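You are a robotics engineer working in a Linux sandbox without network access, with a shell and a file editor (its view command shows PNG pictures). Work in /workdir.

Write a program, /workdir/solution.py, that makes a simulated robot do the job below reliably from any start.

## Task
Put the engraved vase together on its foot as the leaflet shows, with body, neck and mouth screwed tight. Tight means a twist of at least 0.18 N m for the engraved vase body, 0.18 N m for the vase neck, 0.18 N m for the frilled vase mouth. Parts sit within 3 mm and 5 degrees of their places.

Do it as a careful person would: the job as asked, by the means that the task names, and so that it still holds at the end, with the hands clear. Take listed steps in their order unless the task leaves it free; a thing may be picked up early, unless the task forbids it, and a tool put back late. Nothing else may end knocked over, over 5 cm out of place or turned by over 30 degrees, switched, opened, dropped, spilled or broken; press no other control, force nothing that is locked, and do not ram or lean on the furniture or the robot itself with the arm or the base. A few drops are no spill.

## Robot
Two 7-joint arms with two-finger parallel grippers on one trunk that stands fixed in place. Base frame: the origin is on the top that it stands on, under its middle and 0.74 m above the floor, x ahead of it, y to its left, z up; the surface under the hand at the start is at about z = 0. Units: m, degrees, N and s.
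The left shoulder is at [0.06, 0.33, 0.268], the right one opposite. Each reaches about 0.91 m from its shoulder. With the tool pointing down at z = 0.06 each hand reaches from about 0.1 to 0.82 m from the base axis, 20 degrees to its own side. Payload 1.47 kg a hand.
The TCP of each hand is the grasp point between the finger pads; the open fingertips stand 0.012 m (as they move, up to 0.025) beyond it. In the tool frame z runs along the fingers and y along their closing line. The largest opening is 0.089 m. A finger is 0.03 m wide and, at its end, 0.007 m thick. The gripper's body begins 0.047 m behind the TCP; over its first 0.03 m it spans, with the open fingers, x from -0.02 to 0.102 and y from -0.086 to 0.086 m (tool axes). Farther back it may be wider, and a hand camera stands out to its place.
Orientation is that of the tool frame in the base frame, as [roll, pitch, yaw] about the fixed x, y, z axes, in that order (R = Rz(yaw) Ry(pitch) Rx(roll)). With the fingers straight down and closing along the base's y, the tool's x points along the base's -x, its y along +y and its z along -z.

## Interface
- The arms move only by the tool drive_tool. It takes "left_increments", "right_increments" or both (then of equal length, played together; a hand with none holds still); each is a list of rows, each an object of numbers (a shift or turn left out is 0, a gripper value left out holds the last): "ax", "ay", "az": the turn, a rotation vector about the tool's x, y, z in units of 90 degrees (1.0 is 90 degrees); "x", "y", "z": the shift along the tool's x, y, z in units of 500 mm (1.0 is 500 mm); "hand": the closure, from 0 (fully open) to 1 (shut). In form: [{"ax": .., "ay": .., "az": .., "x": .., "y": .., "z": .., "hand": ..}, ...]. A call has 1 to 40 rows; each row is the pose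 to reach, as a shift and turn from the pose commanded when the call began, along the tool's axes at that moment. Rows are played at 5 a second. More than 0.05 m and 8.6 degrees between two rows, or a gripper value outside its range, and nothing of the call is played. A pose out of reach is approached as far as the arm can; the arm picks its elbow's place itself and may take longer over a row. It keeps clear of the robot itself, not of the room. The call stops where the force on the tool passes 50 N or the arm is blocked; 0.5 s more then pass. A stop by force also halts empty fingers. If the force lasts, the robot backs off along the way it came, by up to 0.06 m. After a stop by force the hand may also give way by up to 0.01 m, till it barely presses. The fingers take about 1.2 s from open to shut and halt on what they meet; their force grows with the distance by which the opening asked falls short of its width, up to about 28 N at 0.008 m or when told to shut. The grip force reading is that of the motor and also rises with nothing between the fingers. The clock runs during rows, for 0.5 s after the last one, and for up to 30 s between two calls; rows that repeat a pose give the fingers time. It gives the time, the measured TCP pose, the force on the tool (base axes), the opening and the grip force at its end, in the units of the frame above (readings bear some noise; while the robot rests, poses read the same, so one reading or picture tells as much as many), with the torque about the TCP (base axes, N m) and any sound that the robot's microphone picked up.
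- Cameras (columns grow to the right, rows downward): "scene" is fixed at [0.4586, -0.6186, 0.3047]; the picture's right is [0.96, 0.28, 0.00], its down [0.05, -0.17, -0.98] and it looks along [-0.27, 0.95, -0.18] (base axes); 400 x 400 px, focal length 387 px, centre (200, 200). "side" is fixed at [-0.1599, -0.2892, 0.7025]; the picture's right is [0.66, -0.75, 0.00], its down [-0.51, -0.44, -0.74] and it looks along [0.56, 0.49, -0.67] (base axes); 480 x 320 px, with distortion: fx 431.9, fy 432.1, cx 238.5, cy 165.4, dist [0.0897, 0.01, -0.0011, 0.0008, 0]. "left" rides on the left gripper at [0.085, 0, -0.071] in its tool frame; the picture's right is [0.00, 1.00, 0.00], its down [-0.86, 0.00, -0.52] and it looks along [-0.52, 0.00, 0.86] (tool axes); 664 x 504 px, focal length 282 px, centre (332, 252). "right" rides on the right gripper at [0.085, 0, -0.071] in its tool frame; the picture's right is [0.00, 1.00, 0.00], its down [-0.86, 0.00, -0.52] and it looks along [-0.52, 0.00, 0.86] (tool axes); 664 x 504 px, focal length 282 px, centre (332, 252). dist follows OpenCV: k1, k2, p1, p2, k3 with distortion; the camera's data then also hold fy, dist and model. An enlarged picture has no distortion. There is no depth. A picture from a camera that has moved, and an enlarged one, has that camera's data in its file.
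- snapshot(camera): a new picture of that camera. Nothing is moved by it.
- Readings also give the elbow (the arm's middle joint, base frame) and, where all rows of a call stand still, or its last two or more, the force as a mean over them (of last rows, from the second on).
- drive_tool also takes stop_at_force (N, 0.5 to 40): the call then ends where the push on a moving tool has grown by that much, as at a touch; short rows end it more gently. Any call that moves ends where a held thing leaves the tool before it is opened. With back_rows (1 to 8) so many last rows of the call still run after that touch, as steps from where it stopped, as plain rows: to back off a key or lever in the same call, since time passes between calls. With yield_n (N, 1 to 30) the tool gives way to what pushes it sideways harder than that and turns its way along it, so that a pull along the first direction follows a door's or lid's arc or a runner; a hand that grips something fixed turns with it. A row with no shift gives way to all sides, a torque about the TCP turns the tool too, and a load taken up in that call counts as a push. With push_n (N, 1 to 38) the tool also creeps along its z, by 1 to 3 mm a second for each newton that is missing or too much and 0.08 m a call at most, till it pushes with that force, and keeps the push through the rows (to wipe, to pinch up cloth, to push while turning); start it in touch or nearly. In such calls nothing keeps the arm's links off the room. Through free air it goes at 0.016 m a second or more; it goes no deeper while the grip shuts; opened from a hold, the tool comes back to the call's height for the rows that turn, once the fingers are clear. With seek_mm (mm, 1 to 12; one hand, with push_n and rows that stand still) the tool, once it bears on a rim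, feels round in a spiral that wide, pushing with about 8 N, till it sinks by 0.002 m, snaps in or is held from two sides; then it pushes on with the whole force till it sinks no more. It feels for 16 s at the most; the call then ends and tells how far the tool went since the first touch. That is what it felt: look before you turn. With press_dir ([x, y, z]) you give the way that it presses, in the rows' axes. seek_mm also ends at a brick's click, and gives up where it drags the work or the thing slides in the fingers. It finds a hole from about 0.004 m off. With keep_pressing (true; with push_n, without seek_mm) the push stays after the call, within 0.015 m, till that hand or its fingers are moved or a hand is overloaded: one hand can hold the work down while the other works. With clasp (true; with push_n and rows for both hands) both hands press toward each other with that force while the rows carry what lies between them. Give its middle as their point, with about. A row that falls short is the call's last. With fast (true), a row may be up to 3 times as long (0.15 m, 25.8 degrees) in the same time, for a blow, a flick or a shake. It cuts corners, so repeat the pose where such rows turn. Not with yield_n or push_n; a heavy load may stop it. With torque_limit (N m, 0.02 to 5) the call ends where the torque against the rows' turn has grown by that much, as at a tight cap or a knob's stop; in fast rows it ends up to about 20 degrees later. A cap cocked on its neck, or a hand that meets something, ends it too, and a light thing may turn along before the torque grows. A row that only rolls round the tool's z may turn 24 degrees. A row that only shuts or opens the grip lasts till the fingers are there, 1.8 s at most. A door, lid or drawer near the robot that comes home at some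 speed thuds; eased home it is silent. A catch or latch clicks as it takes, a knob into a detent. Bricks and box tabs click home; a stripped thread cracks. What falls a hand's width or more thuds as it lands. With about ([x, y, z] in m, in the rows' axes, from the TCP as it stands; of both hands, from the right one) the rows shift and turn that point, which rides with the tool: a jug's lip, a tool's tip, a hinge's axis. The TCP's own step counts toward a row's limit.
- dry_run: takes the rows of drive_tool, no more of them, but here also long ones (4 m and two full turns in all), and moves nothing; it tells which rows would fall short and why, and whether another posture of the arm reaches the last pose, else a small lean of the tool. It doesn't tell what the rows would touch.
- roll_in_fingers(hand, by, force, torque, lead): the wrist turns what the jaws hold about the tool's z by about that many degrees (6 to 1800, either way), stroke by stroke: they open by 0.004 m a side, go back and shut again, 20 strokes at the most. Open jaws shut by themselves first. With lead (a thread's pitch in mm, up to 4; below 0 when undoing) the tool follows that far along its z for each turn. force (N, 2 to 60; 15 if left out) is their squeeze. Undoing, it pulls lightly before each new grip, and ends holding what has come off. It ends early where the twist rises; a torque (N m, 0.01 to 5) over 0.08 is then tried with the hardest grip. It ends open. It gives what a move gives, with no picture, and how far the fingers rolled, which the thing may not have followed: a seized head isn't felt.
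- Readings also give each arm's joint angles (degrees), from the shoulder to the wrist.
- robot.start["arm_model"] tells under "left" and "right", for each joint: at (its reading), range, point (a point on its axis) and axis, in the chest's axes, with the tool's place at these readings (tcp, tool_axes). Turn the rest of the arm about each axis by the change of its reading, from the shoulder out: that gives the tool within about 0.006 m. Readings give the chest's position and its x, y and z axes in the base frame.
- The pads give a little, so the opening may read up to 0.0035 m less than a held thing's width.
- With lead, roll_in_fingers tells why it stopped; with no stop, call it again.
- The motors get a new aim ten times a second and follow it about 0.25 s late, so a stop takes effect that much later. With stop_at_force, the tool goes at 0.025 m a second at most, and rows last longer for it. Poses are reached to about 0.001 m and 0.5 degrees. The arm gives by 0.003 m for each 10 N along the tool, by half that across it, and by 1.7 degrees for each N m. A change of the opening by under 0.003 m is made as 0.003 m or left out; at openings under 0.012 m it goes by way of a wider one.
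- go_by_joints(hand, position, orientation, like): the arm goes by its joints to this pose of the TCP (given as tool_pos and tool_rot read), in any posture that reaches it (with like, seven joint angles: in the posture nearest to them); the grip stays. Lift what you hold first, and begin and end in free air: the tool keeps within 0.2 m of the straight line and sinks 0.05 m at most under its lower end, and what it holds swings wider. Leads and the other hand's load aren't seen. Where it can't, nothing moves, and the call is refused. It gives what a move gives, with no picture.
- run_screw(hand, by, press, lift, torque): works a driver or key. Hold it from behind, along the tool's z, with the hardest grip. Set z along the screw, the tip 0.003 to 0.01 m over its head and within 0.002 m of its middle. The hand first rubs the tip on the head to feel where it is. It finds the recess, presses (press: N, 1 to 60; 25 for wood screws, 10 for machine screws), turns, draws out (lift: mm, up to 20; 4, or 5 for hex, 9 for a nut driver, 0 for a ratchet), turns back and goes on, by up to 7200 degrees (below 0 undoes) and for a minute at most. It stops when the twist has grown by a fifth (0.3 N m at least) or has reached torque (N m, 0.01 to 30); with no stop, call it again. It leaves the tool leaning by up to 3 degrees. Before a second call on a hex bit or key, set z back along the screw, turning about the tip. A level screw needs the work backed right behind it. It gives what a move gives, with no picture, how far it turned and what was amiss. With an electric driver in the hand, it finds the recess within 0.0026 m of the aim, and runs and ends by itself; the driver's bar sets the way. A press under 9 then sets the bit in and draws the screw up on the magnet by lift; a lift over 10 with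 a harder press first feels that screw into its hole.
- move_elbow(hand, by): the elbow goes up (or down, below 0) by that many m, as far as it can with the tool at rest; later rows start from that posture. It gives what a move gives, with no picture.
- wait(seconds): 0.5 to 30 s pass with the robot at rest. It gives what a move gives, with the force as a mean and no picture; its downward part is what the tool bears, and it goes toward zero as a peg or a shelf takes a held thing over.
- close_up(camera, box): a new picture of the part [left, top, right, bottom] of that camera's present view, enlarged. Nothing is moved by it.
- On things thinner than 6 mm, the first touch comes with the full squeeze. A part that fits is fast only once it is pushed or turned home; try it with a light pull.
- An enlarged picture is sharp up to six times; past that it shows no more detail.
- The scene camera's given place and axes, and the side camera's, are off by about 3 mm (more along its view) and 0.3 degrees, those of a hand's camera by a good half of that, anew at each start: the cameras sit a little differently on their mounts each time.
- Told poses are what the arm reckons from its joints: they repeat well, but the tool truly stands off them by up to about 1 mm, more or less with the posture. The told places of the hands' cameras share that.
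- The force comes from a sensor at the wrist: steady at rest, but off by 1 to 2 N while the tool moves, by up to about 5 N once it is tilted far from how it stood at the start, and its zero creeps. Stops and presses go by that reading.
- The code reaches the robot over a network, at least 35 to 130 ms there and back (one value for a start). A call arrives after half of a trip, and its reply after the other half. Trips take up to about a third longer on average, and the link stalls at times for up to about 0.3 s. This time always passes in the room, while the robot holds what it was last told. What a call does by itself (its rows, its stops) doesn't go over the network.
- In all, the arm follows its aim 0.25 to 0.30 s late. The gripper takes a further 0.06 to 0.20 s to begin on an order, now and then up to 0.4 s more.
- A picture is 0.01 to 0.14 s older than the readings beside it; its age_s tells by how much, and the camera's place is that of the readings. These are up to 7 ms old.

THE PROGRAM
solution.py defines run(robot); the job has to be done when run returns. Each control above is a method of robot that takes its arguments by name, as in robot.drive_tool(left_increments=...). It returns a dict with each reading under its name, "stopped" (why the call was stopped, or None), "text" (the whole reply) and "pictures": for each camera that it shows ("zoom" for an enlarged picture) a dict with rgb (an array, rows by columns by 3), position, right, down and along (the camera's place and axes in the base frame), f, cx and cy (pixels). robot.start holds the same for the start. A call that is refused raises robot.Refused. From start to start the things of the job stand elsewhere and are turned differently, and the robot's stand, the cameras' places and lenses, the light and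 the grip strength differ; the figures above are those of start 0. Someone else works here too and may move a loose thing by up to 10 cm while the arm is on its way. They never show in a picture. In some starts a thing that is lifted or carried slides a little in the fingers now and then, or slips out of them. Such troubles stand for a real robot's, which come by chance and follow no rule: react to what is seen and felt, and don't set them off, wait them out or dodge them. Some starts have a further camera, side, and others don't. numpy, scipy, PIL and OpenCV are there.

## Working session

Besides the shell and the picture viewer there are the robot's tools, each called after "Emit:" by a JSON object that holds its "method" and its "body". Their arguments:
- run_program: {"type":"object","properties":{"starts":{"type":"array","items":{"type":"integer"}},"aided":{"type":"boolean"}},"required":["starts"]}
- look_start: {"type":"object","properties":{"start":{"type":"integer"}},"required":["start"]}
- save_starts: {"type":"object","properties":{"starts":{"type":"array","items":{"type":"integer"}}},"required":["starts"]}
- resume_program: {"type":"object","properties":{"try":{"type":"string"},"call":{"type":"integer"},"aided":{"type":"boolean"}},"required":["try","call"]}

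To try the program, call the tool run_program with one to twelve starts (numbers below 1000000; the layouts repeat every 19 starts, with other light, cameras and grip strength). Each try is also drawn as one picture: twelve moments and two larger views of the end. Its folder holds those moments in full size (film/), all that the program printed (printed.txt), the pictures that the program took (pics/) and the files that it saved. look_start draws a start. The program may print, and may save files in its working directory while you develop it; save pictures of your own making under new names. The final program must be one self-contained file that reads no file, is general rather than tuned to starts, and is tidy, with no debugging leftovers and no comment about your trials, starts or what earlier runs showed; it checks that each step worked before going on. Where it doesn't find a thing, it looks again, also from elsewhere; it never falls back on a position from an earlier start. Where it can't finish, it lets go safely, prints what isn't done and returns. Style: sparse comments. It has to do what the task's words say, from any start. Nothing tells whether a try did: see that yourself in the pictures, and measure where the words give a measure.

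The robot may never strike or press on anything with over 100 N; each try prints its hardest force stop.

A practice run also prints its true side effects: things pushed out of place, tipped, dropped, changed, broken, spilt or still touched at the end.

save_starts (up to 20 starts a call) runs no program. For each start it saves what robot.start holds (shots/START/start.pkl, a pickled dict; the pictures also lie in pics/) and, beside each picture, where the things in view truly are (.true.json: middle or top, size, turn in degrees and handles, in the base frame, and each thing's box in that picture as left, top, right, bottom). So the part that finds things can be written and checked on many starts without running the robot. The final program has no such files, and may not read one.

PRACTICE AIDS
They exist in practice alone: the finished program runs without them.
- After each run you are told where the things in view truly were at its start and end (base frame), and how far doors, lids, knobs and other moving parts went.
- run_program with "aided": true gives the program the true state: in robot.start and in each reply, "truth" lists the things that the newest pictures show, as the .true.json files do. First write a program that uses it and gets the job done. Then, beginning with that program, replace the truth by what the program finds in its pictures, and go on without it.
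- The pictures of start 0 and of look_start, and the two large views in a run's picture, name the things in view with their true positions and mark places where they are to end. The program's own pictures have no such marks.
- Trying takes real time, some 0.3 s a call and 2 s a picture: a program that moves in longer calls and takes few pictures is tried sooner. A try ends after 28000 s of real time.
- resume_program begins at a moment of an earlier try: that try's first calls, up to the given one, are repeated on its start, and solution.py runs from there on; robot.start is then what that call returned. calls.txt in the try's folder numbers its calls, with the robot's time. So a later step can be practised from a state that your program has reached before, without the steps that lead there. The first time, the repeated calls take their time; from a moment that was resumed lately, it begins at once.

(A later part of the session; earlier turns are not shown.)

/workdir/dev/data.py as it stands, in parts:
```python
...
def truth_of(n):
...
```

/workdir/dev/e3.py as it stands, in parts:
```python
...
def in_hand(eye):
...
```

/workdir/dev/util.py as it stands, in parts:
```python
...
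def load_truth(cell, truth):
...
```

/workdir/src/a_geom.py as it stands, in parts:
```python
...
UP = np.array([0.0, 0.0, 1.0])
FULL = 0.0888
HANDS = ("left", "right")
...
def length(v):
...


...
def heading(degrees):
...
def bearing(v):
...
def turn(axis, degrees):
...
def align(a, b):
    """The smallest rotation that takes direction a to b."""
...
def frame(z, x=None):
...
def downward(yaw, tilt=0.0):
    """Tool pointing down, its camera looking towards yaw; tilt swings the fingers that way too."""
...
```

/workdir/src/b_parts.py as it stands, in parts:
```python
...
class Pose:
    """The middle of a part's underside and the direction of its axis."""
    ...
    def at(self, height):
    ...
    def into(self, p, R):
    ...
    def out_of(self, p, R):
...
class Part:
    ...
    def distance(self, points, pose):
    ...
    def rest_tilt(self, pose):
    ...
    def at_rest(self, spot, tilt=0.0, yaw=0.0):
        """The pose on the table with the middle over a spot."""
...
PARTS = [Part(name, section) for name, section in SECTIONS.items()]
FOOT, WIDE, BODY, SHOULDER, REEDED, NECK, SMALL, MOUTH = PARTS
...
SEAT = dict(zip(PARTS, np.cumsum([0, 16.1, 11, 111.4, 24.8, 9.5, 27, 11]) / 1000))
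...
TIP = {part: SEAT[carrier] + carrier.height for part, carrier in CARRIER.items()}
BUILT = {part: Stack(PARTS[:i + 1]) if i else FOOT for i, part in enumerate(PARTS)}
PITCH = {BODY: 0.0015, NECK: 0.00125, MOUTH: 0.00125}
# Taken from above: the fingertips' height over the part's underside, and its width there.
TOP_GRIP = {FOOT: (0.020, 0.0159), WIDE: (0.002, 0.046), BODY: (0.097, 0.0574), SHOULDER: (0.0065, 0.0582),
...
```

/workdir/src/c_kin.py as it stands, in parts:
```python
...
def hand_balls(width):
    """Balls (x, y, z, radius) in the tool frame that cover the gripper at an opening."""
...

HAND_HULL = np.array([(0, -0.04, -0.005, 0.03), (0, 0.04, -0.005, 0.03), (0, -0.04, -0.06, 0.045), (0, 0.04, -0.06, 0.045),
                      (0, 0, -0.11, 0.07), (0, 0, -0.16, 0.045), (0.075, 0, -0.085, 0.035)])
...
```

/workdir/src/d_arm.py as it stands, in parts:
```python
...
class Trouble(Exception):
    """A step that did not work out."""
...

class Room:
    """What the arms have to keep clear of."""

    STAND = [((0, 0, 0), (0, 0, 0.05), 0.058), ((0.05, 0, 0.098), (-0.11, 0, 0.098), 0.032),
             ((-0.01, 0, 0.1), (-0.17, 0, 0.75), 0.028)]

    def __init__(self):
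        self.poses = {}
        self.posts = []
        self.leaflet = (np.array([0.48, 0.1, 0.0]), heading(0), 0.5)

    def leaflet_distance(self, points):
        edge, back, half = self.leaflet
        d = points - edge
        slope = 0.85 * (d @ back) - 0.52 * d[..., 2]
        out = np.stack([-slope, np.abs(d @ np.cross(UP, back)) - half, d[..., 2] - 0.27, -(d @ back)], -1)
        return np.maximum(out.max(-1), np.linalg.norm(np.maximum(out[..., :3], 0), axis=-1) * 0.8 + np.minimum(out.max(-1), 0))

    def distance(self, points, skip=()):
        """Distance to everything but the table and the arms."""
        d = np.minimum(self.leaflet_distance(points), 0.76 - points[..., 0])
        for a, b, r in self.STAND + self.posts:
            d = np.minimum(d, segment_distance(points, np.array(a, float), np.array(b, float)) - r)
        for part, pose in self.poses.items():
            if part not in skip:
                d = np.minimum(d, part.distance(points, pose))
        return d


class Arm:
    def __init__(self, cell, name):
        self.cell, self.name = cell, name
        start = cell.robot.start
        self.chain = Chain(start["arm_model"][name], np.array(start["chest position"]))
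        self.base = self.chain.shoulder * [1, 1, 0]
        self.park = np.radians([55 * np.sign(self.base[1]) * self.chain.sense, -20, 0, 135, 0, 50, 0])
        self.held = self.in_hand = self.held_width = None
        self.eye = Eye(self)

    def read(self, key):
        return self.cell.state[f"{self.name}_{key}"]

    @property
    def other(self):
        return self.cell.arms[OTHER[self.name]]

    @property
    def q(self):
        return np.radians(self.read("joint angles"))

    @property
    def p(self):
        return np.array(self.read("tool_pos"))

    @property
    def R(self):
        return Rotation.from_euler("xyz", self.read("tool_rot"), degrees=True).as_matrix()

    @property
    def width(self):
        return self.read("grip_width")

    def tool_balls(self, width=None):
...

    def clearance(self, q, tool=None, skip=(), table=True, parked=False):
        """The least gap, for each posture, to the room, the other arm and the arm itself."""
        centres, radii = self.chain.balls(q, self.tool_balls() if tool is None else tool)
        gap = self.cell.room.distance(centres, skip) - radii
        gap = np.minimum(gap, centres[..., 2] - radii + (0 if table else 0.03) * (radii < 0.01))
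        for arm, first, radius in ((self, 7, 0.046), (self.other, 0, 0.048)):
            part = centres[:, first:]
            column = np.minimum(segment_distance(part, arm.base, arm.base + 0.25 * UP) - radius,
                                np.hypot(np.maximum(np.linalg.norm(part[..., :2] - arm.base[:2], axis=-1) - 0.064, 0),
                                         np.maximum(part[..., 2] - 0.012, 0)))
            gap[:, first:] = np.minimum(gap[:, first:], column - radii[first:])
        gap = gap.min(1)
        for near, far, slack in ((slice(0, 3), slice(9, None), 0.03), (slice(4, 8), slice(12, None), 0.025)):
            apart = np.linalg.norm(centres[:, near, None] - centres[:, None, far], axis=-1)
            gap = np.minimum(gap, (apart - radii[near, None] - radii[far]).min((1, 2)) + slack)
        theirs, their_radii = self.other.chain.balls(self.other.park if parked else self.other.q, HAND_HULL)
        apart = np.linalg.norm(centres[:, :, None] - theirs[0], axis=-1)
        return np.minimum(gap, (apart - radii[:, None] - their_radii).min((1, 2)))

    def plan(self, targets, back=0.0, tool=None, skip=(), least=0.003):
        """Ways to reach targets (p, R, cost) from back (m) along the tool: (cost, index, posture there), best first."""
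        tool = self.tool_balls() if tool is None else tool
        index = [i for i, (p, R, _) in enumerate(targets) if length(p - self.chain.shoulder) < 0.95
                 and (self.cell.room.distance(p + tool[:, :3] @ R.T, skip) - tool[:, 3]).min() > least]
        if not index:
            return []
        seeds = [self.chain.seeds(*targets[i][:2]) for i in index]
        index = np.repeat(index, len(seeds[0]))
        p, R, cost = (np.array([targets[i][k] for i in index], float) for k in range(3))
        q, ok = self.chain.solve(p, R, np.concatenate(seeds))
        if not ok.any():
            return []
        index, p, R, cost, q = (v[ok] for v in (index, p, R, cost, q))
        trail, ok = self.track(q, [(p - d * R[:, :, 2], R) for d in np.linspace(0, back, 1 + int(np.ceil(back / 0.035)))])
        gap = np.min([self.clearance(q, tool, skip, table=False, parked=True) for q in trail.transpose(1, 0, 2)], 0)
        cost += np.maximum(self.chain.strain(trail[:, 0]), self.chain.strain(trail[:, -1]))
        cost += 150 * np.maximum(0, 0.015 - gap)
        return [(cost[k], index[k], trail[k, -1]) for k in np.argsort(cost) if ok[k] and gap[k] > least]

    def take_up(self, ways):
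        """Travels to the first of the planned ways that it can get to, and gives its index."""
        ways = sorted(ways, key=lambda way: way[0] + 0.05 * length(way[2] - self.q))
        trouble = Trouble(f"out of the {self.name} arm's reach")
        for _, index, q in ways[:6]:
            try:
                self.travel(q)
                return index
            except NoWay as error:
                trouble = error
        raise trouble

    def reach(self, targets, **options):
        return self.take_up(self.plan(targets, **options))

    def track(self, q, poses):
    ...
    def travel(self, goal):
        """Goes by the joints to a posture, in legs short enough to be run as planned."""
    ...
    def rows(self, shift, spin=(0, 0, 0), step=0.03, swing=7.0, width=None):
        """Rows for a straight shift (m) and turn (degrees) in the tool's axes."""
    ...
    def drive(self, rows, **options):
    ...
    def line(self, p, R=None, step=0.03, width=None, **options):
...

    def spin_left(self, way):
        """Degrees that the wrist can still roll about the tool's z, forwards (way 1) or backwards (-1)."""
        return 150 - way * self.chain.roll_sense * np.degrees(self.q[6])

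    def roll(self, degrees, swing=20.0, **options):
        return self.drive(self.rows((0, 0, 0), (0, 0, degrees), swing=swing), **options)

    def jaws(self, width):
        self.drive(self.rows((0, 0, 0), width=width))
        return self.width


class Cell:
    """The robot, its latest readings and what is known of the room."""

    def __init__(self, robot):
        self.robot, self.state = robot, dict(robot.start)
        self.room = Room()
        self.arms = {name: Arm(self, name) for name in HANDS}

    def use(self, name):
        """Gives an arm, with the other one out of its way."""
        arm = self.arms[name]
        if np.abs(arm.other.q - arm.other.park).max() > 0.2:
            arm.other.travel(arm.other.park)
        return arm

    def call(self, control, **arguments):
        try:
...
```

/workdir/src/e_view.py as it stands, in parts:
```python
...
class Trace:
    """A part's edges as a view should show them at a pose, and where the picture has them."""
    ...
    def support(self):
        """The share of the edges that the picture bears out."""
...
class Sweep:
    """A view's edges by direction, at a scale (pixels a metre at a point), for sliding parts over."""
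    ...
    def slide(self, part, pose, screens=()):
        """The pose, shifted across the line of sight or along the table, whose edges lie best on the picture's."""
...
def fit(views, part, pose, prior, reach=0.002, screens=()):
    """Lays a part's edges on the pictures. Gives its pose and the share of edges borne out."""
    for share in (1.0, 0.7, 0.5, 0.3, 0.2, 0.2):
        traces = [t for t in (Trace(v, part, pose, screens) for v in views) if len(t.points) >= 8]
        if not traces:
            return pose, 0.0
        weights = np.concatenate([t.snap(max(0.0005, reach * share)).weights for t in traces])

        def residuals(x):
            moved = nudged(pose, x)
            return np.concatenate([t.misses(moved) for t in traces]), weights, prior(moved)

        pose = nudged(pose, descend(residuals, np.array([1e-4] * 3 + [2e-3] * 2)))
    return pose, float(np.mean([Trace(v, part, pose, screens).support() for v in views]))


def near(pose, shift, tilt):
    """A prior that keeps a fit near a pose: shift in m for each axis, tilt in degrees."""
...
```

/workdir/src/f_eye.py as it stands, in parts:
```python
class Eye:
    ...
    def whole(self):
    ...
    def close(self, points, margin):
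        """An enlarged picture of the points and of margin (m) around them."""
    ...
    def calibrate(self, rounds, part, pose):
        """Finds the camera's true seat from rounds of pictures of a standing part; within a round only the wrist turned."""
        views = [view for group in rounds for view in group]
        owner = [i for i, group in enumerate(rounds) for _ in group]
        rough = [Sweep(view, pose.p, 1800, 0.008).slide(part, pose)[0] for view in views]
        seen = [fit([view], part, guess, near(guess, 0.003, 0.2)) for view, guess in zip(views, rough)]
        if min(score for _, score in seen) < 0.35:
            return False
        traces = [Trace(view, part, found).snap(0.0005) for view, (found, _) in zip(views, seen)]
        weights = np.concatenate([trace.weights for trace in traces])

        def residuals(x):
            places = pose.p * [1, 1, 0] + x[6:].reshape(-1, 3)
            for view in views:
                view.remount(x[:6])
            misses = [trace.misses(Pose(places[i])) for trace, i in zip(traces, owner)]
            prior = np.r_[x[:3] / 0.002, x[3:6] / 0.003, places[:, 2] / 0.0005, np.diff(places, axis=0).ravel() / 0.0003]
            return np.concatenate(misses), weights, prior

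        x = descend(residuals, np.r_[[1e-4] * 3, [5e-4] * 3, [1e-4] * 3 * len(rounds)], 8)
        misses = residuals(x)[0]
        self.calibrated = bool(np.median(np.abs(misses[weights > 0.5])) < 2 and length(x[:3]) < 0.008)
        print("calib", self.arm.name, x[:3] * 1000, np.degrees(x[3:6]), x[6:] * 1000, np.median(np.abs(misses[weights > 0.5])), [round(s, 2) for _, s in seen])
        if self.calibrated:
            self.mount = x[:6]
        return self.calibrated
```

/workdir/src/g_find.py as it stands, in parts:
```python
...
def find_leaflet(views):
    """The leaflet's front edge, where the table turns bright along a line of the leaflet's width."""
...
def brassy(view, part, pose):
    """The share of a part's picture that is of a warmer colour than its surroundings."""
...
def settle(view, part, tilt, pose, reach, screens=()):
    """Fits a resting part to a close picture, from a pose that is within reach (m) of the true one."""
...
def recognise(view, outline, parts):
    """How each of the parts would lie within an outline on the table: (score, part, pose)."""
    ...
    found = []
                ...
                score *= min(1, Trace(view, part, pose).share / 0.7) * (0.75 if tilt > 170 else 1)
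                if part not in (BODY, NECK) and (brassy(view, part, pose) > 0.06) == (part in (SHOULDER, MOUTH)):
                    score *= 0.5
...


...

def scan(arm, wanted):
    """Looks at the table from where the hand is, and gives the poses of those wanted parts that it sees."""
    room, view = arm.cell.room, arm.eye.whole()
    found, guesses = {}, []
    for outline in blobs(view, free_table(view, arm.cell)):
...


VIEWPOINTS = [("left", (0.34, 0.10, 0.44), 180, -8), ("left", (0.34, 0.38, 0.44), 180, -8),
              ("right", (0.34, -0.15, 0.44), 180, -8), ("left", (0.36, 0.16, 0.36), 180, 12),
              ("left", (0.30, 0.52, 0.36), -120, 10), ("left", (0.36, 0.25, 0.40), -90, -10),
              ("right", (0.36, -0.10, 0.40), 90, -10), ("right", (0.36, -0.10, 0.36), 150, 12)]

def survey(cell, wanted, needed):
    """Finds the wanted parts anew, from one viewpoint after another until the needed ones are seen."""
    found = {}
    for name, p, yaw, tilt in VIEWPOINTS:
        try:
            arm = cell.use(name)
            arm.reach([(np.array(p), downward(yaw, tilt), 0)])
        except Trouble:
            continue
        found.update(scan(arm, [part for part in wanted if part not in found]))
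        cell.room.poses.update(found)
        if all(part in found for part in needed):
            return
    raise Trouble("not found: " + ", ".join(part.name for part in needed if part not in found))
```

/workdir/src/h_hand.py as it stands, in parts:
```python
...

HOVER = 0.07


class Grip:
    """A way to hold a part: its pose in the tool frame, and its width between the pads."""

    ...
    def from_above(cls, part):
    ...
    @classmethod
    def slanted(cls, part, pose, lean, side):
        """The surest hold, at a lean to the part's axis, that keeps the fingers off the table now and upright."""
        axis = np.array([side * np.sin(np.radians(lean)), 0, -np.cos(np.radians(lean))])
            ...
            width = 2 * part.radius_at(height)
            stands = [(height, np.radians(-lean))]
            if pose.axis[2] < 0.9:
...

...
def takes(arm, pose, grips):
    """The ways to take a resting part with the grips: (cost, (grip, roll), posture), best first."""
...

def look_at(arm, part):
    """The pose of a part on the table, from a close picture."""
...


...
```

```bash
cd /workdir && cp -r src src_ctx2 && python3 - <<'E'
s=open('src/d_arm.py').read()
s=s.replace('''class Room:
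    """What the arms''','''class VaseGone(Trouble):
    """The vase is not where it was last seen."""


class Room:
    """What the arms''')
s=s.replace('''        self.poses = {}
        self.posts = []
        self.leaflet = (np.array([0.48, 0.1, 0.0]), heading(0), 0.5)
''','''        self.poses = {}
        self.vase = FOOT
        self.leaflet = (np.array([0.48, 0.1, 0.0]), heading(0), 0.5)

    def built_up_to(self, part):
        self.poses[BUILT[part]] = self.poses.pop(self.vase)
        self.vase = BUILT[part]
''')
s=s.replace('''        d = np.minimum(self.leaflet_distance(points), 0.76 - points[..., 0])
        for a, b, r in self.STAND + self.posts:''','''        edge, back, half = self.leaflet
        beside_leaflet = np.maximum(np.maximum(0.59 - points[..., 0], points[..., 2] - 0.45),
                                    half + 0.05 - np.abs((points - edge) @ np.cross(UP, back)))
        d = np.minimum(np.minimum(self.leaflet_distance(points), beside_leaflet), 0.76 - points[..., 0])
        for a, b, r in self.STAND:''')
s=s.replace('''        self.held = self.in_hand = self.held_width = None
''','''        self.held = self.in_hand = self.held_width = None
        self.way_out = None
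''')
s=s.replace("def clearance(self, q, tool=None, skip=(), table=True, parked=False):","def clearance(self, q, tool=None, skip=(), table=True, beside=None):")
s=s.replace("self.other.park if parked else self.other.q, HAND_HULL)","self.other.q if beside is None else beside, HAND_HULL)")
s=s.replace("def plan(self, targets, back=0.0, tool=None, skip=(), least=0.003):","def plan(self, targets, back=0.0, tool=None, skip=(), least=0.003, beside=None):")
s=s.replace('''        tool = self.tool_balls() if tool is None else tool
        index = [i''','''        tool = self.tool_balls() if tool is None else tool
        beside = self.other.park if beside is None else beside
        index = [i''')
s=s.replace("table=False, parked=True)","False, beside)")
s=s.replace('''    def spin_left(self, way):
        """Degrees that the wrist can still roll about the tool's z, forwards (way 1) or backwards (-1)."""
        return 150 - way * self.chain.roll_sense * np.degrees(self.q[6])

    def roll(self, degrees, swing=20.0, **options):
        return self.drive(self.rows((0, 0, 0), (0, 0, degrees), swing=swing), **options)
''','''    @property
    def wound(self):
        """The wrist's roll about the tool's z, in degrees from the middle of its range."""
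        return self.chain.roll_sense * np.degrees(self.q[6])

    def roll(self, degrees, swing=20.0, advance=0.0, **options):
        return self.drive(self.rows((0, 0, advance), (0, 0, degrees), swing=swing), **options)

    def wind(self, degrees, **options):
        if abs(degrees - self.wound) > 3:
            self.roll(degrees - self.wound, **options)
''')
s=s.replace('''        return self.width


class Cell''','''        return self.width

    def back_out(self):
        """Opens, unless it carries a part, and draws back from among the things."""
        if self.way_out:
            (opening, distance), self.way_out = self.way_out, None
            if not self.held:
                self.jaws(opening)
            self.line(self.p - distance * self.R[:, 2])


class Cell''')
s=s.replace('''    def use(self, name):
        """Gives an arm, with the other one out of its way."""
        arm = self.arms[name]
        if np.abs(arm.other.q - arm.other.park).max() > 0.2:
            arm.other.travel(arm.other.park)
        return arm

''','')
s=s.replace('''    def reach(self, targets, **options):
        return self.take_up(self.plan(targets, **options))
''','''    def retire(self):
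        if np.abs(self.q - self.park).max() > 0.2:
            self.travel(self.park)
''')
s=s.replace('''    def take_up(self, ways):
        """Travels to the first of the planned ways that it can get to, and gives its index."""
''','''    def take_up(self, ways, alone=True):
        """Travels to the first of the planned ways that it can get to, and gives its index."""
        if ways and alone:
            self.other.retire()
''')
s=s.replace('''        self.arms = {name: Arm(self, name) for name in HANDS}
''','''        self.arms = {name: Arm(self, name) for name in HANDS}
        self.overviews = []
''')
open('src/d_arm.py','w').write(s)

s=open('src/c_kin.py').read()
s=s.replace('''HAND_HULL =''','''def rolled_balls(width):
    """Balls that cover the gripper at any roll."""
    balls = hand_balls(width)
    balls = balls[(balls[:, 0] >= 0) & (balls[:, 1] >= 0)]
    return np.vstack([np.c_[balls[:, :3] @ turn(UP, a), balls[:, 3]] for a in range(0, 360, 30)])


HAND_HULL =''')
open('src/c_kin.py','w').write(s)

s=open('src/f_eye.py').read()
s=''.join(l for l in s.splitlines(True) if 'print("calib"' not in l)
open('src/f_eye.py','w').write(s)

s=open('src/g_find.py').read()
s=s.replace("if part not in (BODY, NECK) and (brassy(view, part, pose) > 0.06) == (part in (SHOULDER, MOUTH)):","if BRASS.get(part) == (brassy(view, part, pose) < 0.06):")
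s=s.replace('''def scan(arm, wanted):
    """Looks at the table from where the hand is, and gives the poses of those wanted parts that it sees."""
    room, view = arm.cell.room, arm.eye.whole()
''','''def scan(arm, view, wanted):
    """The poses of those wanted parts that are seen in a view of the table."""
    room = arm.cell.room
''')
s=s[:s.index('def survey(')]+'''def survey(cell, wanted, needed):
    """Finds the wanted parts anew, from one viewpoint after another until the needed ones are seen."""
    found = {}
    for name, p, yaw, tilt in VIEWPOINTS:
        arm = cell.arms[name]
        try:
            arm.take_up(arm.plan([(np.array(p), downward(yaw, tilt), 0)]))
        except Trouble:
            continue
        view = arm.eye.whole()
        if len(cell.overviews) < 3:
            cell.overviews.append(view)
            score, leaflet = find_leaflet(cell.overviews)
            if score > 0.25:
                cell.room.leaflet = leaflet
        found.update(scan(arm, view, [part for part in wanted if part not in found]))
        cell.room.poses.update(found)
        if all(part in found for part in needed):
            break
    return found
'''
open('src/g_find.py','w').write(s)

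s=open('src/b_parts.py').read()
s=s.replace('''PITCH = {BODY: 0.0015, NECK: 0.00125, MOUTH: 0.00125}
''','''BRASS = {FOOT: True, WIDE: True, SHOULDER: False, REEDED: True, SMALL: True, MOUTH: False}
PITCH = {BODY: 0.0015, NECK: 0.00125, MOUTH: 0.00125}
THREAD = {BODY: 830, NECK: 1080, MOUTH: 1080}  # degrees from the first touch to the seat
''')
open('src/b_parts.py','w').write(s)

s=open('src/h_hand.py').read()
s=s[:s.index('def look_at(')]
s+='''def best_arm(ways_of):
    """The arm that has the cheapest way, and its ways."""
    return min(ways_of.items(), key=lambda item: item[1][0][0] if item[1] else np.inf)


def overhead(arm, spot, low, high, width=FULL, skip=(), least=0.003):
    """The ways to point down over a spot, free to roll and to sink from high to low."""
    out = bearing(spot - arm.base)
    targets = [(spot * [1, 1, 0] + low * UP, downward(out + aside), 0) for aside in (0, -60, 60)]
    return arm.plan(targets, high - low, rolled_balls(width), skip, least)


def calibrate(arm):
    """Measures how the hand's camera sits, by rolling the wrist over a standing part."""
    room = arm.cell.room
    for part in (REEDED, WIDE, SMALL, room.vase, SHOULDER):
        if arm.eye.calibrated:
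            return
        pose = room.poses.get(part)
        ways = pose and overhead(arm, pose.p, part.height + 0.05, part.height + 0.15)
        if not ways:
            continue
        arm.jaws(FULL)
        arm.take_up(ways)
        pose = look_at(arm, part)
        rounds = []
        for height, rolls in ((0.15, (-110, 0, 110)), (0.05, (110, 0, -110))):
            arm.line(pose.at(part.height + height))
            rounds.append([])
            for roll in rolls:
                arm.wind(roll)
                rounds[-1].append(arm.eye.at(part, pose, 0.012))
        arm.line(pose.at(part.height + 0.12))
        arm.eye.calibrate(rounds, part, pose)
    if not arm.eye.calibrated:
        raise Trouble(f"the {arm.name} camera's seat could not be measured")


def look_at(arm, part):
    """The pose of a part on the table, from a close picture."""
    room = arm.cell.room
    pose = room.poses[part]
    tilt = part.rest_tilt(pose)
    screens = [(other, at) for other, at in room.poses.items() if other is not part and length(at.p - pose.p) < 0.2]
    pose, score = settle(arm.eye.at(part, pose, 0.012), part, tilt, pose, 0.012, screens)
    if score < 0.3:
        raise (VaseGone if part is room.vase else Trouble)(f"the {part.name} is not where it was")
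    return part.at_rest(pose.at(part.height / 2), tilt, bearing(pose.axis))


def look_in_hand(arm):
    """Measures how the held part sits in the fingers: about as it did, or slid and swung."""
    part = arm.held
    view = arm.eye.at(part, arm.in_hand.out_of(arm.p, arm.R), 0.012)
    guess = arm.in_hand.out_of(*view.tool)
    z = view.tool[1][:, 2]
    steady = near(guess, 0.003, 0.3)
    pose, score = fit([view], part, guess, lambda new: np.r_[steady(new), (new.p - guess.p) @ z / 0.0002], 0.003)
    for start in (guess, Sweep(view, guess.p, 1800, 0.01).slide(part, guess)[0]):
        slid, slid_score = fit([view], part, start, near(start, 0.005, 5), 0.004)
        if slid_score > 1.15 * score:
            pose, score = slid, slid_score
    if score < 0.25:
        raise Trouble(f"the {part.name} does not sit in the fingers as it should")
    arm.in_hand = pose.into(*view.tool)


def push(arm, goal, force, step=0.001):
    """Goes straight to goal, unless something holds against that with about this force."""
    for _ in range(6):
        before = arm.p
        if not arm.line(goal, step=step, stop_at_force=force)["stopped"] or length(arm.p - before) < 0.0015:
            break


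def pick(arm, part, ways):
    room = arm.cell.room
    arm.jaws(ways[0][1][0].opening)
    grip, roll = arm.take_up(ways)
    for _ in range(3):
        before, room.poses[part] = room.poses[part], look_at(arm, part)
        p, R = grip.tool(room.poses[part], roll)
        if length(room.poses[part].p - before.p) < 0.002:
            break
        arm.line(p - HOVER * R[:, 2], R)
    arm.way_out = grip.opening, HOVER
    arm.line(p - 0.05 * R[:, 2], R, width=grip.opening)
    push(arm, p, 5, 0.004)
    if length(arm.p - p) > 0.003:
        raise Trouble(f"the fingers met something on their way to the {part.name}")
    if not -0.006 < arm.jaws(grip.width - 0.012) - grip.width < 0.008:
        raise Trouble(f"the fingers missed the {part.name}")
    arm.held, arm.in_hand, arm.held_width = part, room.poses.pop(part).into(arm.p, arm.R), arm.width
    arm.line(arm.p + 0.02 * UP)
    arm.line(arm.p - 0.04 * arm.R[:, 2])
    look_in_hand(arm)
    arm.way_out = None


def tool_for(arm, pose):
    """The nearest tool pose that brings the held part to a pose."""
    R = align(arm.R @ arm.in_hand.axis, pose.axis) @ arm.R
    return pose.p - R @ arm.in_hand.p, R


def free_spots(cell, part, start, arms):
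    """Clear places on the table, handy for the arms and not far from start: (place, cost), best first."""
    room = cell.room
    grid = np.array([(x, y, 0.0) for x in np.arange(0.12, 0.5, 0.015) for y in np.arange(-0.36, 0.58, 0.015)])
    gap = np.min([room.distance(grid + height * UP, [part]) for height in (0.004, 0.02, 0.1)], 0) - part.radius
    cost = 30 * np.maximum(0, 0.08 - gap) + np.linalg.norm(grid - start * [1, 1, 0], axis=1) + 100 * (gap < 0.02)
    if part is not room.vase and room.vase in room.poses:
        cost += 15 * np.maximum(0, 0.18 - np.linalg.norm(grid - room.poses[room.vase].p, axis=1))
    for group in arms:
        cost += 15 * np.min([np.maximum(0, abs(np.linalg.norm(grid - arm.base, axis=1) - 0.44) - 0.1) for arm in group], 0)
    spots = []
    for i in np.argsort(cost):
        if cost[i] < 100 and len(spots) < 8 and all(length(grid[i] - spot) > 0.06 for spot, _ in spots):
            spots.append((grid[i], cost[i]))
    return spots


def landings(arm, grip, rests):
    """The ways to bring a part, held with a grip, to one of the rests (pose, roll, cost)."""
    targets = [(*grip.tool(pose, roll), cost) for pose, roll, cost in rests]
    tool = np.vstack([hand_balls(grip.opening), grip.part.balls(grip.pose)])
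    return [(cost, rests[i][0], q) for cost, i, q in arm.plan(targets, HOVER, tool, [grip.part])]


def standing(spots):
    return [(Pose(spot), roll, cost) for spot, cost in spots for roll in range(0, 360, 30)]


def put_down(arm, rests):
    part = arm.held
    grip = Grip(part, arm.in_hand, arm.held_width)
    pose = arm.take_up(landings(arm, grip, rests))
    look_in_hand(arm)
    p, R = tool_for(arm, pose)
    arm.way_out = grip.opening, HOVER + 0.01
    arm.line(p + 0.03 * UP, R)
    push(arm, p + 0.005 * UP, 4, 0.003)
    push(arm, p - 0.004 * UP, 3, 0.0006)
    if arm.p[2] > p[2] + 0.004:
        raise Trouble(f"something is in the way where the {part.name} is to stand")
    arm.cell.room.poses[part], arm.held = pose, None
    arm.back_out()


def shift(cell, part, spots):
    """Stands a part upright on one of the spots; a part that lies awkwardly is only laid down better."""
    pose = cell.room.poses[part]
    tilt = part.rest_tilt(pose)
    grips = [Grip.slanted(part, pose, lean, side) for lean in LEANS.get((part, tilt), ()) for side in (1, -1)]
    grips = [grip for grip in grips if grip] + [Grip.from_above(part)] * (tilt == 0)
    plans = [(grips, lambda arm, roll: standing(spots))]
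    if 10 < tilt < 170:
        def lying(arm, roll):
            return [(part.at_rest(spot, tilt, bearing(arm.base - spot) + aside), roll, cost + abs(aside) / 60)
                    for spot, cost in spots for aside in (0, -40, 40)]
        grips = [Grip.slanted(part, pose, tilt + aslant, side, False) for aslant in (0, -25, 25) for side in (1, -1)]
        plans.append(([grip for grip in grips if grip], lying))
    for grips, rests in plans:
        options = [(ways, arm) for grip in grips for arm in cell.arms.values() if (ways := takes(arm, pose, [grip]))]
        for ways, arm in sorted(options, key=lambda option: option[0][0][0]):
            grip, roll = ways[0][1]
            if landings(arm, grip, rests(arm, roll)):
                pick(arm, part, ways)
                return put_down(arm, rests(arm, roll))
    raise Trouble(f"no hand can take the {part.name} as it lies")


def fetch(cell, part, arms):
    """Has one of the arms take a part from above, and gives that arm."""
    for _ in range(4):
        pose = cell.room.poses[part]
        if part.rest_tilt(pose) == 0:
            arm, ways = best_arm({arm: takes(arm, pose, [Grip.from_above(part)]) for arm in arms})
            if ways:
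                pick(arm, part, ways)
                return arm
        shift(cell, part, free_spots(cell, part, pose.at(part.height / 2), [arms]))
    raise Trouble(f"no place was found to take the {part.name} from")
'''
s=s.replace('''    def slanted(cls, part, pose, lean, side):
        """The surest hold, at a lean to the part's axis, that keeps the fingers off the table now and upright."""''','''    def slanted(cls, part, pose, lean, side, to_stand=True):
        """The surest hold, at a lean to the part's axis, that keeps the fingers off the table."""''')
s=s.replace("stands = [(height, np.radians(-lean))]","stands = [(height, np.radians(-lean))] * to_stand")
s=s.replace('''HOVER = 0.07
''','''HOVER = 0.07
# The leans to a part's axis at which it is taken, by its tilt of rest.
LEANS = {**{(part, 0): (15, 30) for part in PARTS}, (BODY, 0): (50, 65), (BODY, 84.7): (50, 60, 70),
         (NECK, 99.9): (45, 50, 55, 60), (MOUTH, 66.9): (25, 40, 55)}
''')
open('src/h_hand.py','w').write(s)
E
cat > src/i_build.py <<'E'


# ---------------------------------------------------------------- putting together

TIGHT, ENOUGH = 0.28, 0.22  # N m: the twist aimed at, and the least that is accepted
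STROKE = 145  # degrees of wrist roll to either side
PALM = 0.046  # how far behind the TCP the palm is


def over_vase(arm, spot, part, least=0.003):
    """The ways to wait over the vase, from where a part can be lowered onto its seat."""
    grip = Grip.from_above(part)
    low, high = (height + grip.pose.p[2] for height in (SEAT[part], TIP[part] + 0.05))
    return overhead(arm, spot, low, high, grip.opening, [arm.cell.room.vase, part], least)


def side_hold(spot, yaw, dip):
    R = frame(turn(heading(yaw + 90), dip) @ heading(yaw), UP)
    return spot + 0.098 * UP - 0.01 * R[:, 2], R


def side_holds(arm, spot, beside, skip, least=0.003):
    """The ways to hold the vase's body from the side, while the other arm is in the posture beside."""
    choices = [(yaw, dip) for yaw in range(0, 360, 15) for dip in (0, 10)]
    targets = [(*side_hold(spot, yaw, dip), dip / 20) for yaw, dip in choices]
    return [(cost, choices[i], q) for cost, i, q in arm.plan(targets, HOVER + 0.02, hand_balls(FULL), skip, least, beside)]


def team(cell, spot, part, skip, least=0.003):
    """The arm best placed to screw a part, its ways, and those of the other arm to hold the body; or None."""
    teams = []
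    for arm in cell.arms.values():
        for way in over_vase(arm, spot, part, least)[:1]:
            holds = side_holds(arm.other, spot, way[2], skip, least)
            if holds:
                teams.append((way[0] + holds[0][0], arm, [way], holds))
    return min(teams, key=lambda entry: entry[0])[1:] if teams else None


def good_site(cell, spot):
    gone = [part for part in PARTS if part not in (SMALL, MOUTH)]
    return (all(any(over_vase(arm, spot, part, least) for arm in cell.arms.values())
                for part, least in ((WIDE, 0.005), (BODY, 0.02))) and team(cell, spot, NECK, gone, 0.02))


def site_foot(cell):
    """Leaves the foot where both arms can work at it."""
    spot = cell.room.poses[FOOT].p
    if not good_site(cell, spot):
        spots = free_spots(cell, FOOT, spot, [[arm] for arm in cell.arms.values()])
        shift(cell, FOOT, [entry for entry in spots if good_site(cell, entry[0])])


def look_down(arm, shape, pose, height_error):
    """Measures an upright shape below the hand from two sides. Ends with the wrist wound back."""
    rims = shape.rims(pose)
    views = []
    for roll in (-STROKE + 110, -STROKE):
        arm.wind(roll)
        views.append(arm.eye.close(rims[rims[:, 2] > pose.p[2] + shape.height - 0.06], 0.012))
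    screens = {view: [(arm.held, arm.in_hand.out_of(*view.tool))] for view in views if arm.held}
    slides = [Sweep(view, pose.at(shape.height), 1800, 0.014).slide(shape, pose, screens.get(view, ())) for view in views]
    guesses = [found for found, _ in slides] + [Pose(np.mean([found.p for found, _ in slides], 0))]
    error = np.array([0.005, 0.005, height_error])
    return max((fit(views, shape, guess, near(guess, error, 0.2), 0.002, screens) for guess in guesses),
               key=lambda result: result[1])


def find_vase(arm):
    room = arm.cell.room
    pose, score = look_down(arm, room.vase, room.poses[room.vase], 0.001)
    if score < 0.3:
        raise VaseGone("the vase is not where it was")
    room.poses[room.vase] = room.vase.at_rest(pose.at(room.vase.height))
    return room.poses[room.vase]


def check_on_vase(arm, part, proud):
    """Sees that a part is on the vase, no more than proud (m) over its seat. Gives its pose."""
    room = arm.cell.room
    pose, score = look_down(arm, part, Pose(room.poses[room.vase].at(SEAT[part] + proud / 4)), 0.004)
    if score < 0.25 or not -0.004 < pose.p[2] - SEAT[part] < proud:
        raise Trouble(f"the {part.name} is not on its seat")
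    room.poses[room.vase] = room.vase.at_rest(pose.at(part.height / 2))
    return pose


def lower_on_stud(arm):
    """Slips the held part over the stud, till it rests on its seat or on the thread."""
    part = arm.held
    rest = SEAT[part] + PITCH.get(part, 0) * THREAD.get(part, 0) / 360
    for attempt in range(4):
        vase = find_vase(arm)
        look_in_hand(arm)
        waiting = arm.p
        p, R = tool_for(arm, Pose(vase.at(TIP[part] + 0.004)))
        arm.way_out = Grip.from_above(part).opening, 0.06
        arm.line(p + 0.01 * UP, R)
        arm.line(p, R)
        goal = p - (TIP[part] + 0.008 - rest) * UP
        push(arm, goal, 4)
        if attempt > 1 and arm.p[2] > goal[2] + 0.007:
            arm.drive(arm.rows((0, 0, 0)) * 3, push_n=5, seek_mm=3)
            push(arm, np.r_[arm.p[:2], goal[2]], 4)
        if arm.p[2] < goal[2] + 0.0065:
            return
        arm.line(np.r_[arm.p[:2], waiting[2]])
        arm.way_out = None
    raise Trouble(f"the {part.name} does not go onto the stud")


def put_on(cell, part):
    room = cell.room
    if part is WIDE and part in room.poses:
        room.built_up_to(FOOT)
        site_foot(cell)
    ways = {arm: over_vase(arm, room.poses[room.vase].p, part) for arm in cell.arms.values()}
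    arm = best_arm(ways)[0]
    if part in room.poses:
        room.built_up_to(PARTS[PARTS.index(part) - 1])
        arm = fetch(cell, part, [arm for arm in ways if ways[arm]] or [arm])
        arm.take_up(ways[arm])
        lower_on_stud(arm)
        arm.held = None
        room.built_up_to(part)
        if part in PITCH:
            arm.roll(STROKE - arm.wound, push_n=4, about=[*arm.in_hand.p[:2], 0])
            cell.turns_left = THREAD[part] - 2 * STROKE
        arm.way_out = arm.way_out[0], room.vase.height + 0.045 - arm.p[2]
        arm.back_out()
    else:
        room.built_up_to(part)
        hover(arm, ways[arm])
    check_on_vase(arm, part, 0.006 if part in PITCH else 0.0025)


def hover(arm, ways):
    arm.jaws(FULL)
    arm.take_up(ways)


def hold_body(arm, ways):
    """Holds the vase's body from the side."""
    room = arm.cell.room
    vase = room.vase
    arm.jaws(FULL)
    choice = arm.take_up(ways, alone=False)
    pose = room.poses[vase]
    view = arm.eye.at(vase, pose)
    guess = Sweep(view, pose.at(0.1), 1800, 0.008).slide(vase, pose)[0]
    pose, score = fit([view], vase, guess, near(pose, 0.003, 0.2), 0.002)
    if score < 0.25:
        raise VaseGone("the vase is not where it was")
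    p, R = side_hold(pose.at(0.1) * [1, 1, 0], *choice)
    arm.way_out = FULL, HOVER + 0.02
    arm.line(p - 0.06 * R[:, 2], R)
    push(arm, p, 5, 0.005)
    if length(arm.p - p) > 0.003 or not 0.045 < arm.jaws(0.035) < 0.06:
        raise Trouble("the hand did not get hold of the vase's body")


def bear_down(arm, force, unloaded):
    """Presses the vase straight onto the table, keeping the tool from being bent aside."""
    p, R = arm.p, arm.R
    for _ in range(25):
        felt = np.array(arm.read("force")) - unloaded
        missing = force - felt[2]
        aside = (p - arm.p + 0.00015 * felt) * [1, 1, 0]
        if missing < 2 and length(aside) < 0.0003:
            break
        arm.line(arm.p + aside - np.clip(0.0003 * missing, 0, 0.0015) * UP, R)


def screw_home(arm, part, grip, about, unloaded):
    """Screws the part in the fingers home and gives the twist reached."""
    cell, lead = arm.cell, PITCH[part] / 360

    def twist():
        return arm.read("wrist_torque")[2] - unloaded[3]

    def regrip():
        arm.jaws(grip.width + 0.012)
        arm.wind(-STROKE, about=about)
        arm.jaws(grip.width - 0.012)

    def stroke(degrees, swing, **options):
        before = arm.wound
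        degrees = min(degrees, STROKE - before)
        arm.roll(degrees, swing, 0 if "push_n" in options else lead * degrees, about=about, **options)
        cell.turns_left -= arm.wound - before

    while cell.turns_left > (-40 if part is BODY else 100):
        if arm.wound > STROKE - 20:
            regrip()
        if part is BODY:
            stroke(cell.turns_left + 45, 12, push_n=6)
        else:
            stroke(cell.turns_left - 90, 15, torque_limit=0.12)
            if cell.state["stopped"] and twist() > 0.1:
                break
    cell.turns_left = best = 0
    seated = 0
    while cell.turns_left > -THREAD[part] - 360 and best < TIGHT and seated < 12:
        if arm.wound > STROKE - 30 and not seated:
            regrip()
        if part is BODY:
            bear_down(arm, 30 + seated, unloaded[:3])
        if twist() > 0.08 or seated:
            stroke(1.0 + 6 * (TIGHT - max(twist(), 0.1)), 2)
            seated += 1
        else:
            stroke(80, 2, torque_limit=0.06)
        best = max(best, twist())
    return best


def tighten(cell, part):
    room = cell.room
    spot, grip = room.poses[room.vase].p, Grip.from_above(part)
    if part is BODY:
        arm, ways = best_arm({arm: over_vase(arm, spot, part) for arm in cell.arms.values()})
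        hover(arm, ways)
    else:
        chosen = team(cell, spot, part, [room.vase])
        if not chosen:
            raise Trouble("the arms can't both get at the vase")
        arm, ways, holds = chosen
        hover(arm, ways)
        hold_body(arm.other, holds)
    pose = check_on_vase(arm, part, 0.006)
    R = align(arm.R[:, 2], -UP) @ arm.R
    about = [0, OFF_CENTRE, 0]
    p = pose.at(part.height + 0.002 - PALM if part is BODY else grip.pose.p[2] - 0.003) - R @ about
    arm.way_out = grip.opening, room.vase.height + 0.045 - p[2]
    arm.line(np.r_[p[:2], arm.p[2]], R, width=grip.opening)
    push(arm, p, 5, 0.004)
    unloaded = np.r_[arm.read("force"), arm.read("wrist_torque")[2]]
    if length(arm.p - p) > 0.004 or not -0.006 < arm.jaws(grip.width - 0.012) - grip.width < 0.008:
        raise Trouble(f"the fingers missed the {part.name}")
    twist = screw_home(arm, part, grip, about, unloaded)
    arm.line(arm.p + 0.0003 * (arm.read("force")[2] - unloaded[2]) * UP)
    arm.back_out()
    arm.other.back_out()
    if twist < ENOUGH:
        raise Trouble(f"the {part.name} took a twist of only {twist:.2f} N m")
    check_on_vase(arm, part, 0.0025)


# ---------------------------------------------------------------- the job

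def look_round(cell, _):
    wanted = [part for part in PARTS if part not in cell.room.poses]
    if wanted:
        survey(cell, wanted, wanted)
    if FOOT not in cell.room.poses:
        raise VaseGone("the vase foot was not found")
    for arm in cell.arms.values():
        calibrate(arm)


def lay_aside(arm):
    """Frees a hand that still holds a part."""
    part = arm.held
    try:
        put_down(arm, standing(free_spots(arm.cell, part, arm.p, [[arm]])))
    except Trouble:
        arm.back_out()
        if arm.held:
            spot = free_spots(arm.cell, part, arm.p, [[arm]])[0][0]
            pose = arm.in_hand.out_of(arm.p, arm.R)
            arm.line(arm.p + (spot - pose.at(part.height / 2)) * [1, 1, 0])
            push(arm, arm.p - (part.rims(pose)[:, 2].min() + 0.01) * UP, 4, 0.003)
            arm.cell.room.poses[part], arm.held = part.at_rest(spot), None
            arm.way_out = FULL, HOVER
    arm.back_out()


def let_go(cell):
    for arm in sorted(cell.arms.values(), key=lambda arm: arm.R[2, 2]):
        arm.back_out()
        if arm.held:
            lay_aside(arm)


def recover(cell, part, step, trouble):
    """Frees the hands and finds out where things are now."""
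    room = cell.room
    let_go(cell)
    loose = PARTS[PARTS.index(part) + (step is not put_on):]
    needed = [room.vase] * isinstance(trouble, VaseGone) + [part] * (step is put_on)
    if step is look_round:
        needed = loose
    found = survey(cell, loose + [room.vase] * (room.vase in needed or room.vase is FOOT), needed)
    if step is put_on and part not in found:
        room.poses.pop(part, None)


def persist(cell, step, part):
    """Tries a step again and again; gives what kept it from working, or None."""
    trouble = None
    for _ in range(8):
        try:
            if trouble:
                recover(cell, part, step, trouble)
            elif step is put_on and part not in cell.room.poses:
                raise Trouble(f"the {part.name} has not been found yet")
            step(cell, part)
            return None
        except (Trouble, ArithmeticError, LookupError, ValueError, cv2.error) as error:
            trouble = error
            print(f"Trouble: {trouble}")
    return trouble


def run(robot):
    cell = Cell(robot)
    steps = [(look_round, FOOT, "find the parts")]
    for part in PARTS[1:]:
        steps.append((put_on, part, f"put on the {part.name}"))
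        if part in PITCH:
            steps.append((tighten, part, f"screw the {part.name} tight"))
    while steps and not persist(cell, *steps[0][:2]):
        steps.pop(0)
    try:
        let_go(cell)
        for arm in cell.arms.values():
            arm.retire()
    except Trouble as trouble:
        print(f"Trouble: {trouble}")
    print("Not done: " + "; ".join(text for _, _, text in steps) if steps else "The vase is together and tight.")
E
python3 - <<'E'
s=open('/workdir/src/i_build.py').read()
s=s.replace("PALM = 0.046  # how far behind the TCP the palm is\n","PALM = 0.046  # how far behind the TCP the palm is\nOFF_CENTRE = -0.0008  # where the fingers meet, along the tool's y\n")
open('/workdir/src/i_build.py','w').write(s)
s=open('/workdir/src/d_arm.py').read()
s=s.replace("        self.overviews = []\n","        self.overviews = []\n        self.turns_left = 0\n")
open('/workdir/src/d_arm.py','w').write(s)
s=open('/workdir/src/e_view.py').read()
s=s.replace('''    """Lays a part's edges on the pictures. Gives its pose and the share of edges borne out."""
''','''    """Lays a part's edges on the pictures. Gives its pose and the share of edges borne out."""
    screens = {view: screens.get(view, ()) if isinstance(screens, dict) else screens for view in views}
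''').replace("Trace(v, part, pose, screens) for v in views","Trace(v, part, pose, screens[v]) for v in views").replace("Trace(v, part, pose, screens).support() for v in views","Trace(v, part, pose, screens[v]).support() for v in views")
open('/workdir/src/e_view.py','w').write(s)
E
cat > /tmp/p1.py <<'E'
import sys,time; sys.path.insert(0,'/workdir')
from lib import *
def mk(n):
    class Rb: start=pickle.load(open(f'/workdir/shots/{n}/start.pkl','rb'))
    cell=Cell(Rb); load_truth(cell, truth_of(n).values()); return cell
if __name__=='__main__':
  for n in range(int(sys.argv[1]),19,2):
    t0=time.time(); cell=mk(n); room=cell.room; spot=room.poses[FOOT].p
    g=good_site(cell,spot)
    out=f'{n} foot {spot[:2]} site {bool(g)} '
    if g: out+=f'{g[0].name} {g[1][0][0]:.2f} hold {g[2][0][0]:.2f} {g[2][0][1]} q={np.degrees(g[2][0][2]).round()}'
    else:
        sp=free_spots(cell,FOOT,spot,[[a] for a in cell.arms.values()])
        out+=str([(s[:2],round(c,1),bool(good_site(cell,s))) for s,c in sp[:3]])
    out+=' cal '+str([[p.name[:4] for p in (REEDED,WIDE,SMALL,FOOT,SHOULDER) if overhead(a,room.poses[p].p,p.height+.05,p.height+.15)] for a in cell.arms.values()])
    print(out, round(time.time()-t0,1), flush=True)
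E
(python3 /tmp/p1.py 0 > /tmp/o0 2>&1 &  python3 /tmp/p1.py 1 > /tmp/o1 2>&1; wait); cat /tmp/o0 /tmp/o1 | sort -n
```

```text
0 foot [ 0.256 -0.067] site True left 0.09 hold 0.36 (135, 0) q=[ -39.   50.   41.  121.   30.   88. -146.] cal [['reed', 'smal', 'vase', 'vase'], ['reed', 'smal', 'vase']] 1.1
1 foot [0.387 0.12 ] site True right 0.11 hold 0.26 (75, 0) q=[ 86.  64. -25.  78. -31. 115. 141.] cal [['reed', 'wide', 'smal', 'vase', 'vase'], ['reed', 'wide', 'smal', 'vase', 'vase']] 1.2
2 foot [ 0.248 -0.04 ] site True left 0.09 hold 0.39 (135, 0) q=[ -36.   49.   41.  123.   33.   85. -147.] cal [['reed', 'wide', 'vase', 'vase'], ['reed', 'wide', 'vase', 'vase']] 1.0
3 foot [0.409 0.109] site True right 0.14 hold 0.26 (60, 0) q=[ 93.  56. -24.  94. -40. 103. 145.] cal [['reed', 'wide', 'smal', 'vase'], ['reed', 'wide', 'smal', 'vase']] 1.0
4 foot [0.406 0.163] site True left 0.09 hold 0.55 (0, 0) q=[ 89.  44.   2. 110. -91.  91. 154.] cal [['reed', 'wide', 'smal', 'vase', 'vase'], ['reed', 'wide', 'smal', 'vase', 'vase']] 1.1
5 foot [0.225 0.126] site True right 0.09 hold 0.41 (225, 0) q=[ -47.   46.   39.  127.   24.   91. -150.] cal [['reed', 'wide', 'smal', 'vase', 'vase'], ['reed', 'wide', 'smal', 'vase', 'vase']] 1.1
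6 foot [0.338 0.171] site True right 0.22 hold 0.26 (90, 0) q=[ 91.  67. -38.  82. -14. 116. 137.] cal [['reed', 'wide', 'smal', 'vase', 'vase'], ['reed', 'wide', 'smal', 'vase', 'vase']] 1.1
7 foot [0.302 0.338] site True left 0.14 hold 0.91 (120, 10) q=[  20.   50.   32.   98.   78.   56. -141.] cal [['reed', 'wide', 'smal', 'vase', 'vase'], ['wide', 'smal', 'vase']] 0.8
8 foot [ 0.441 -0.083] site True left 0.15 hold 0.35 (315, 0) q=[ 97.  50. -24. 106. -50.  92. 148.] cal [['reed', 'wide', 'smal', 'vase', 'vase'], ['reed', 'wide', 'smal', 'vase', 'vase']] 1.0
9 foot [0.408 0.265] site True left 0.09 hold 0.56 (105, 0) q=[  33.   46.   -1.  106.  105.   83. -153.] cal [['reed', 'wide', 'smal', 'vase', 'vase'], ['wide', 'smal', 'vase', 'vase']] 0.8
10 foot [0.168 0.235] site False [(array([0.225, 0.03 ]), np.float64(0.2), True), (array([ 0.27 , -0.015]), np.float64(0.3), True), (array([ 0.33 , -0.045]), np.float64(0.3), True)] cal [['reed', 'wide', 'smal', 'vase'], ['reed', 'wide', 'smal', 'vase']] 2.6
11 foot [0.237 0.137] site True right 0.09 hold 0.61 (240, 0) q=[ -60.   41.   39.  136.   28.   86. -154.] cal [['wide', 'smal', 'vase', 'vase'], ['wide', 'smal', 'vase', 'vase']] 1.1
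12 foot [0.2   0.045] site True right 0.09 hold 0.33 (210, 0) q=[ -27.   51.   40.  118.   27.   91. -145.] cal [['reed', 'wide', 'smal', 'vase', 'vase'], ['reed', 'wide', 'smal', 'vase', 'vase']] 1.0
13 foot [ 0.138 -0.119] site True left 0.09 hold 0.26 (210, 0) q=[  13.   63.   39.   90.    3.  121. -144.] cal [['reed', 'wide', 'smal', 'vase', 'vase'], ['reed', 'wide', 'smal', 'vase', 'vase']] 1.0
14 foot [0.419 0.276] site True left 0.09 hold 0.56 (15, 0) q=[  86.   47.    0.  104. -107.   81.  152.] cal [['reed', 'wide', 'vase', 'vase'], ['reed', 'wide', 'smal', 'vase']] 0.8
15 foot [0.307 0.198] site True right 0.30 hold 0.25 (105, 0) q=[ 83.  68. -38.  80.  -8. 123. 140.] cal [['reed', 'smal', 'vase'], ['smal', 'vase']] 1.0
16 foot [0.337 0.336] site True left 0.09 hold 0.41 (120, 0) q=[  18.   61.   30.   88.   78.   66. -144.] cal [['reed', 'wide', 'smal', 'vase'], ['smal']] 0.7
17 foot [0.404 0.187] site True left 0.09 hold 0.47 (0, 0) q=[ 89.  47.   1. 105. -90.  91. 152.] cal [['reed', 'wide', 'smal', 'vase', 'vase'], ['reed', 'wide', 'smal', 'vase', 'vase']] 1.0
18 foot [0.437 0.178] site True left 0.09 hold 0.51 (0, 0) q=[ 86.  46.   1. 107. -94.  89. 153.] cal [['wide', 'smal', 'vase', 'vase'], ['wide', 'smal', 'vase', 'vase']] 0.9
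```

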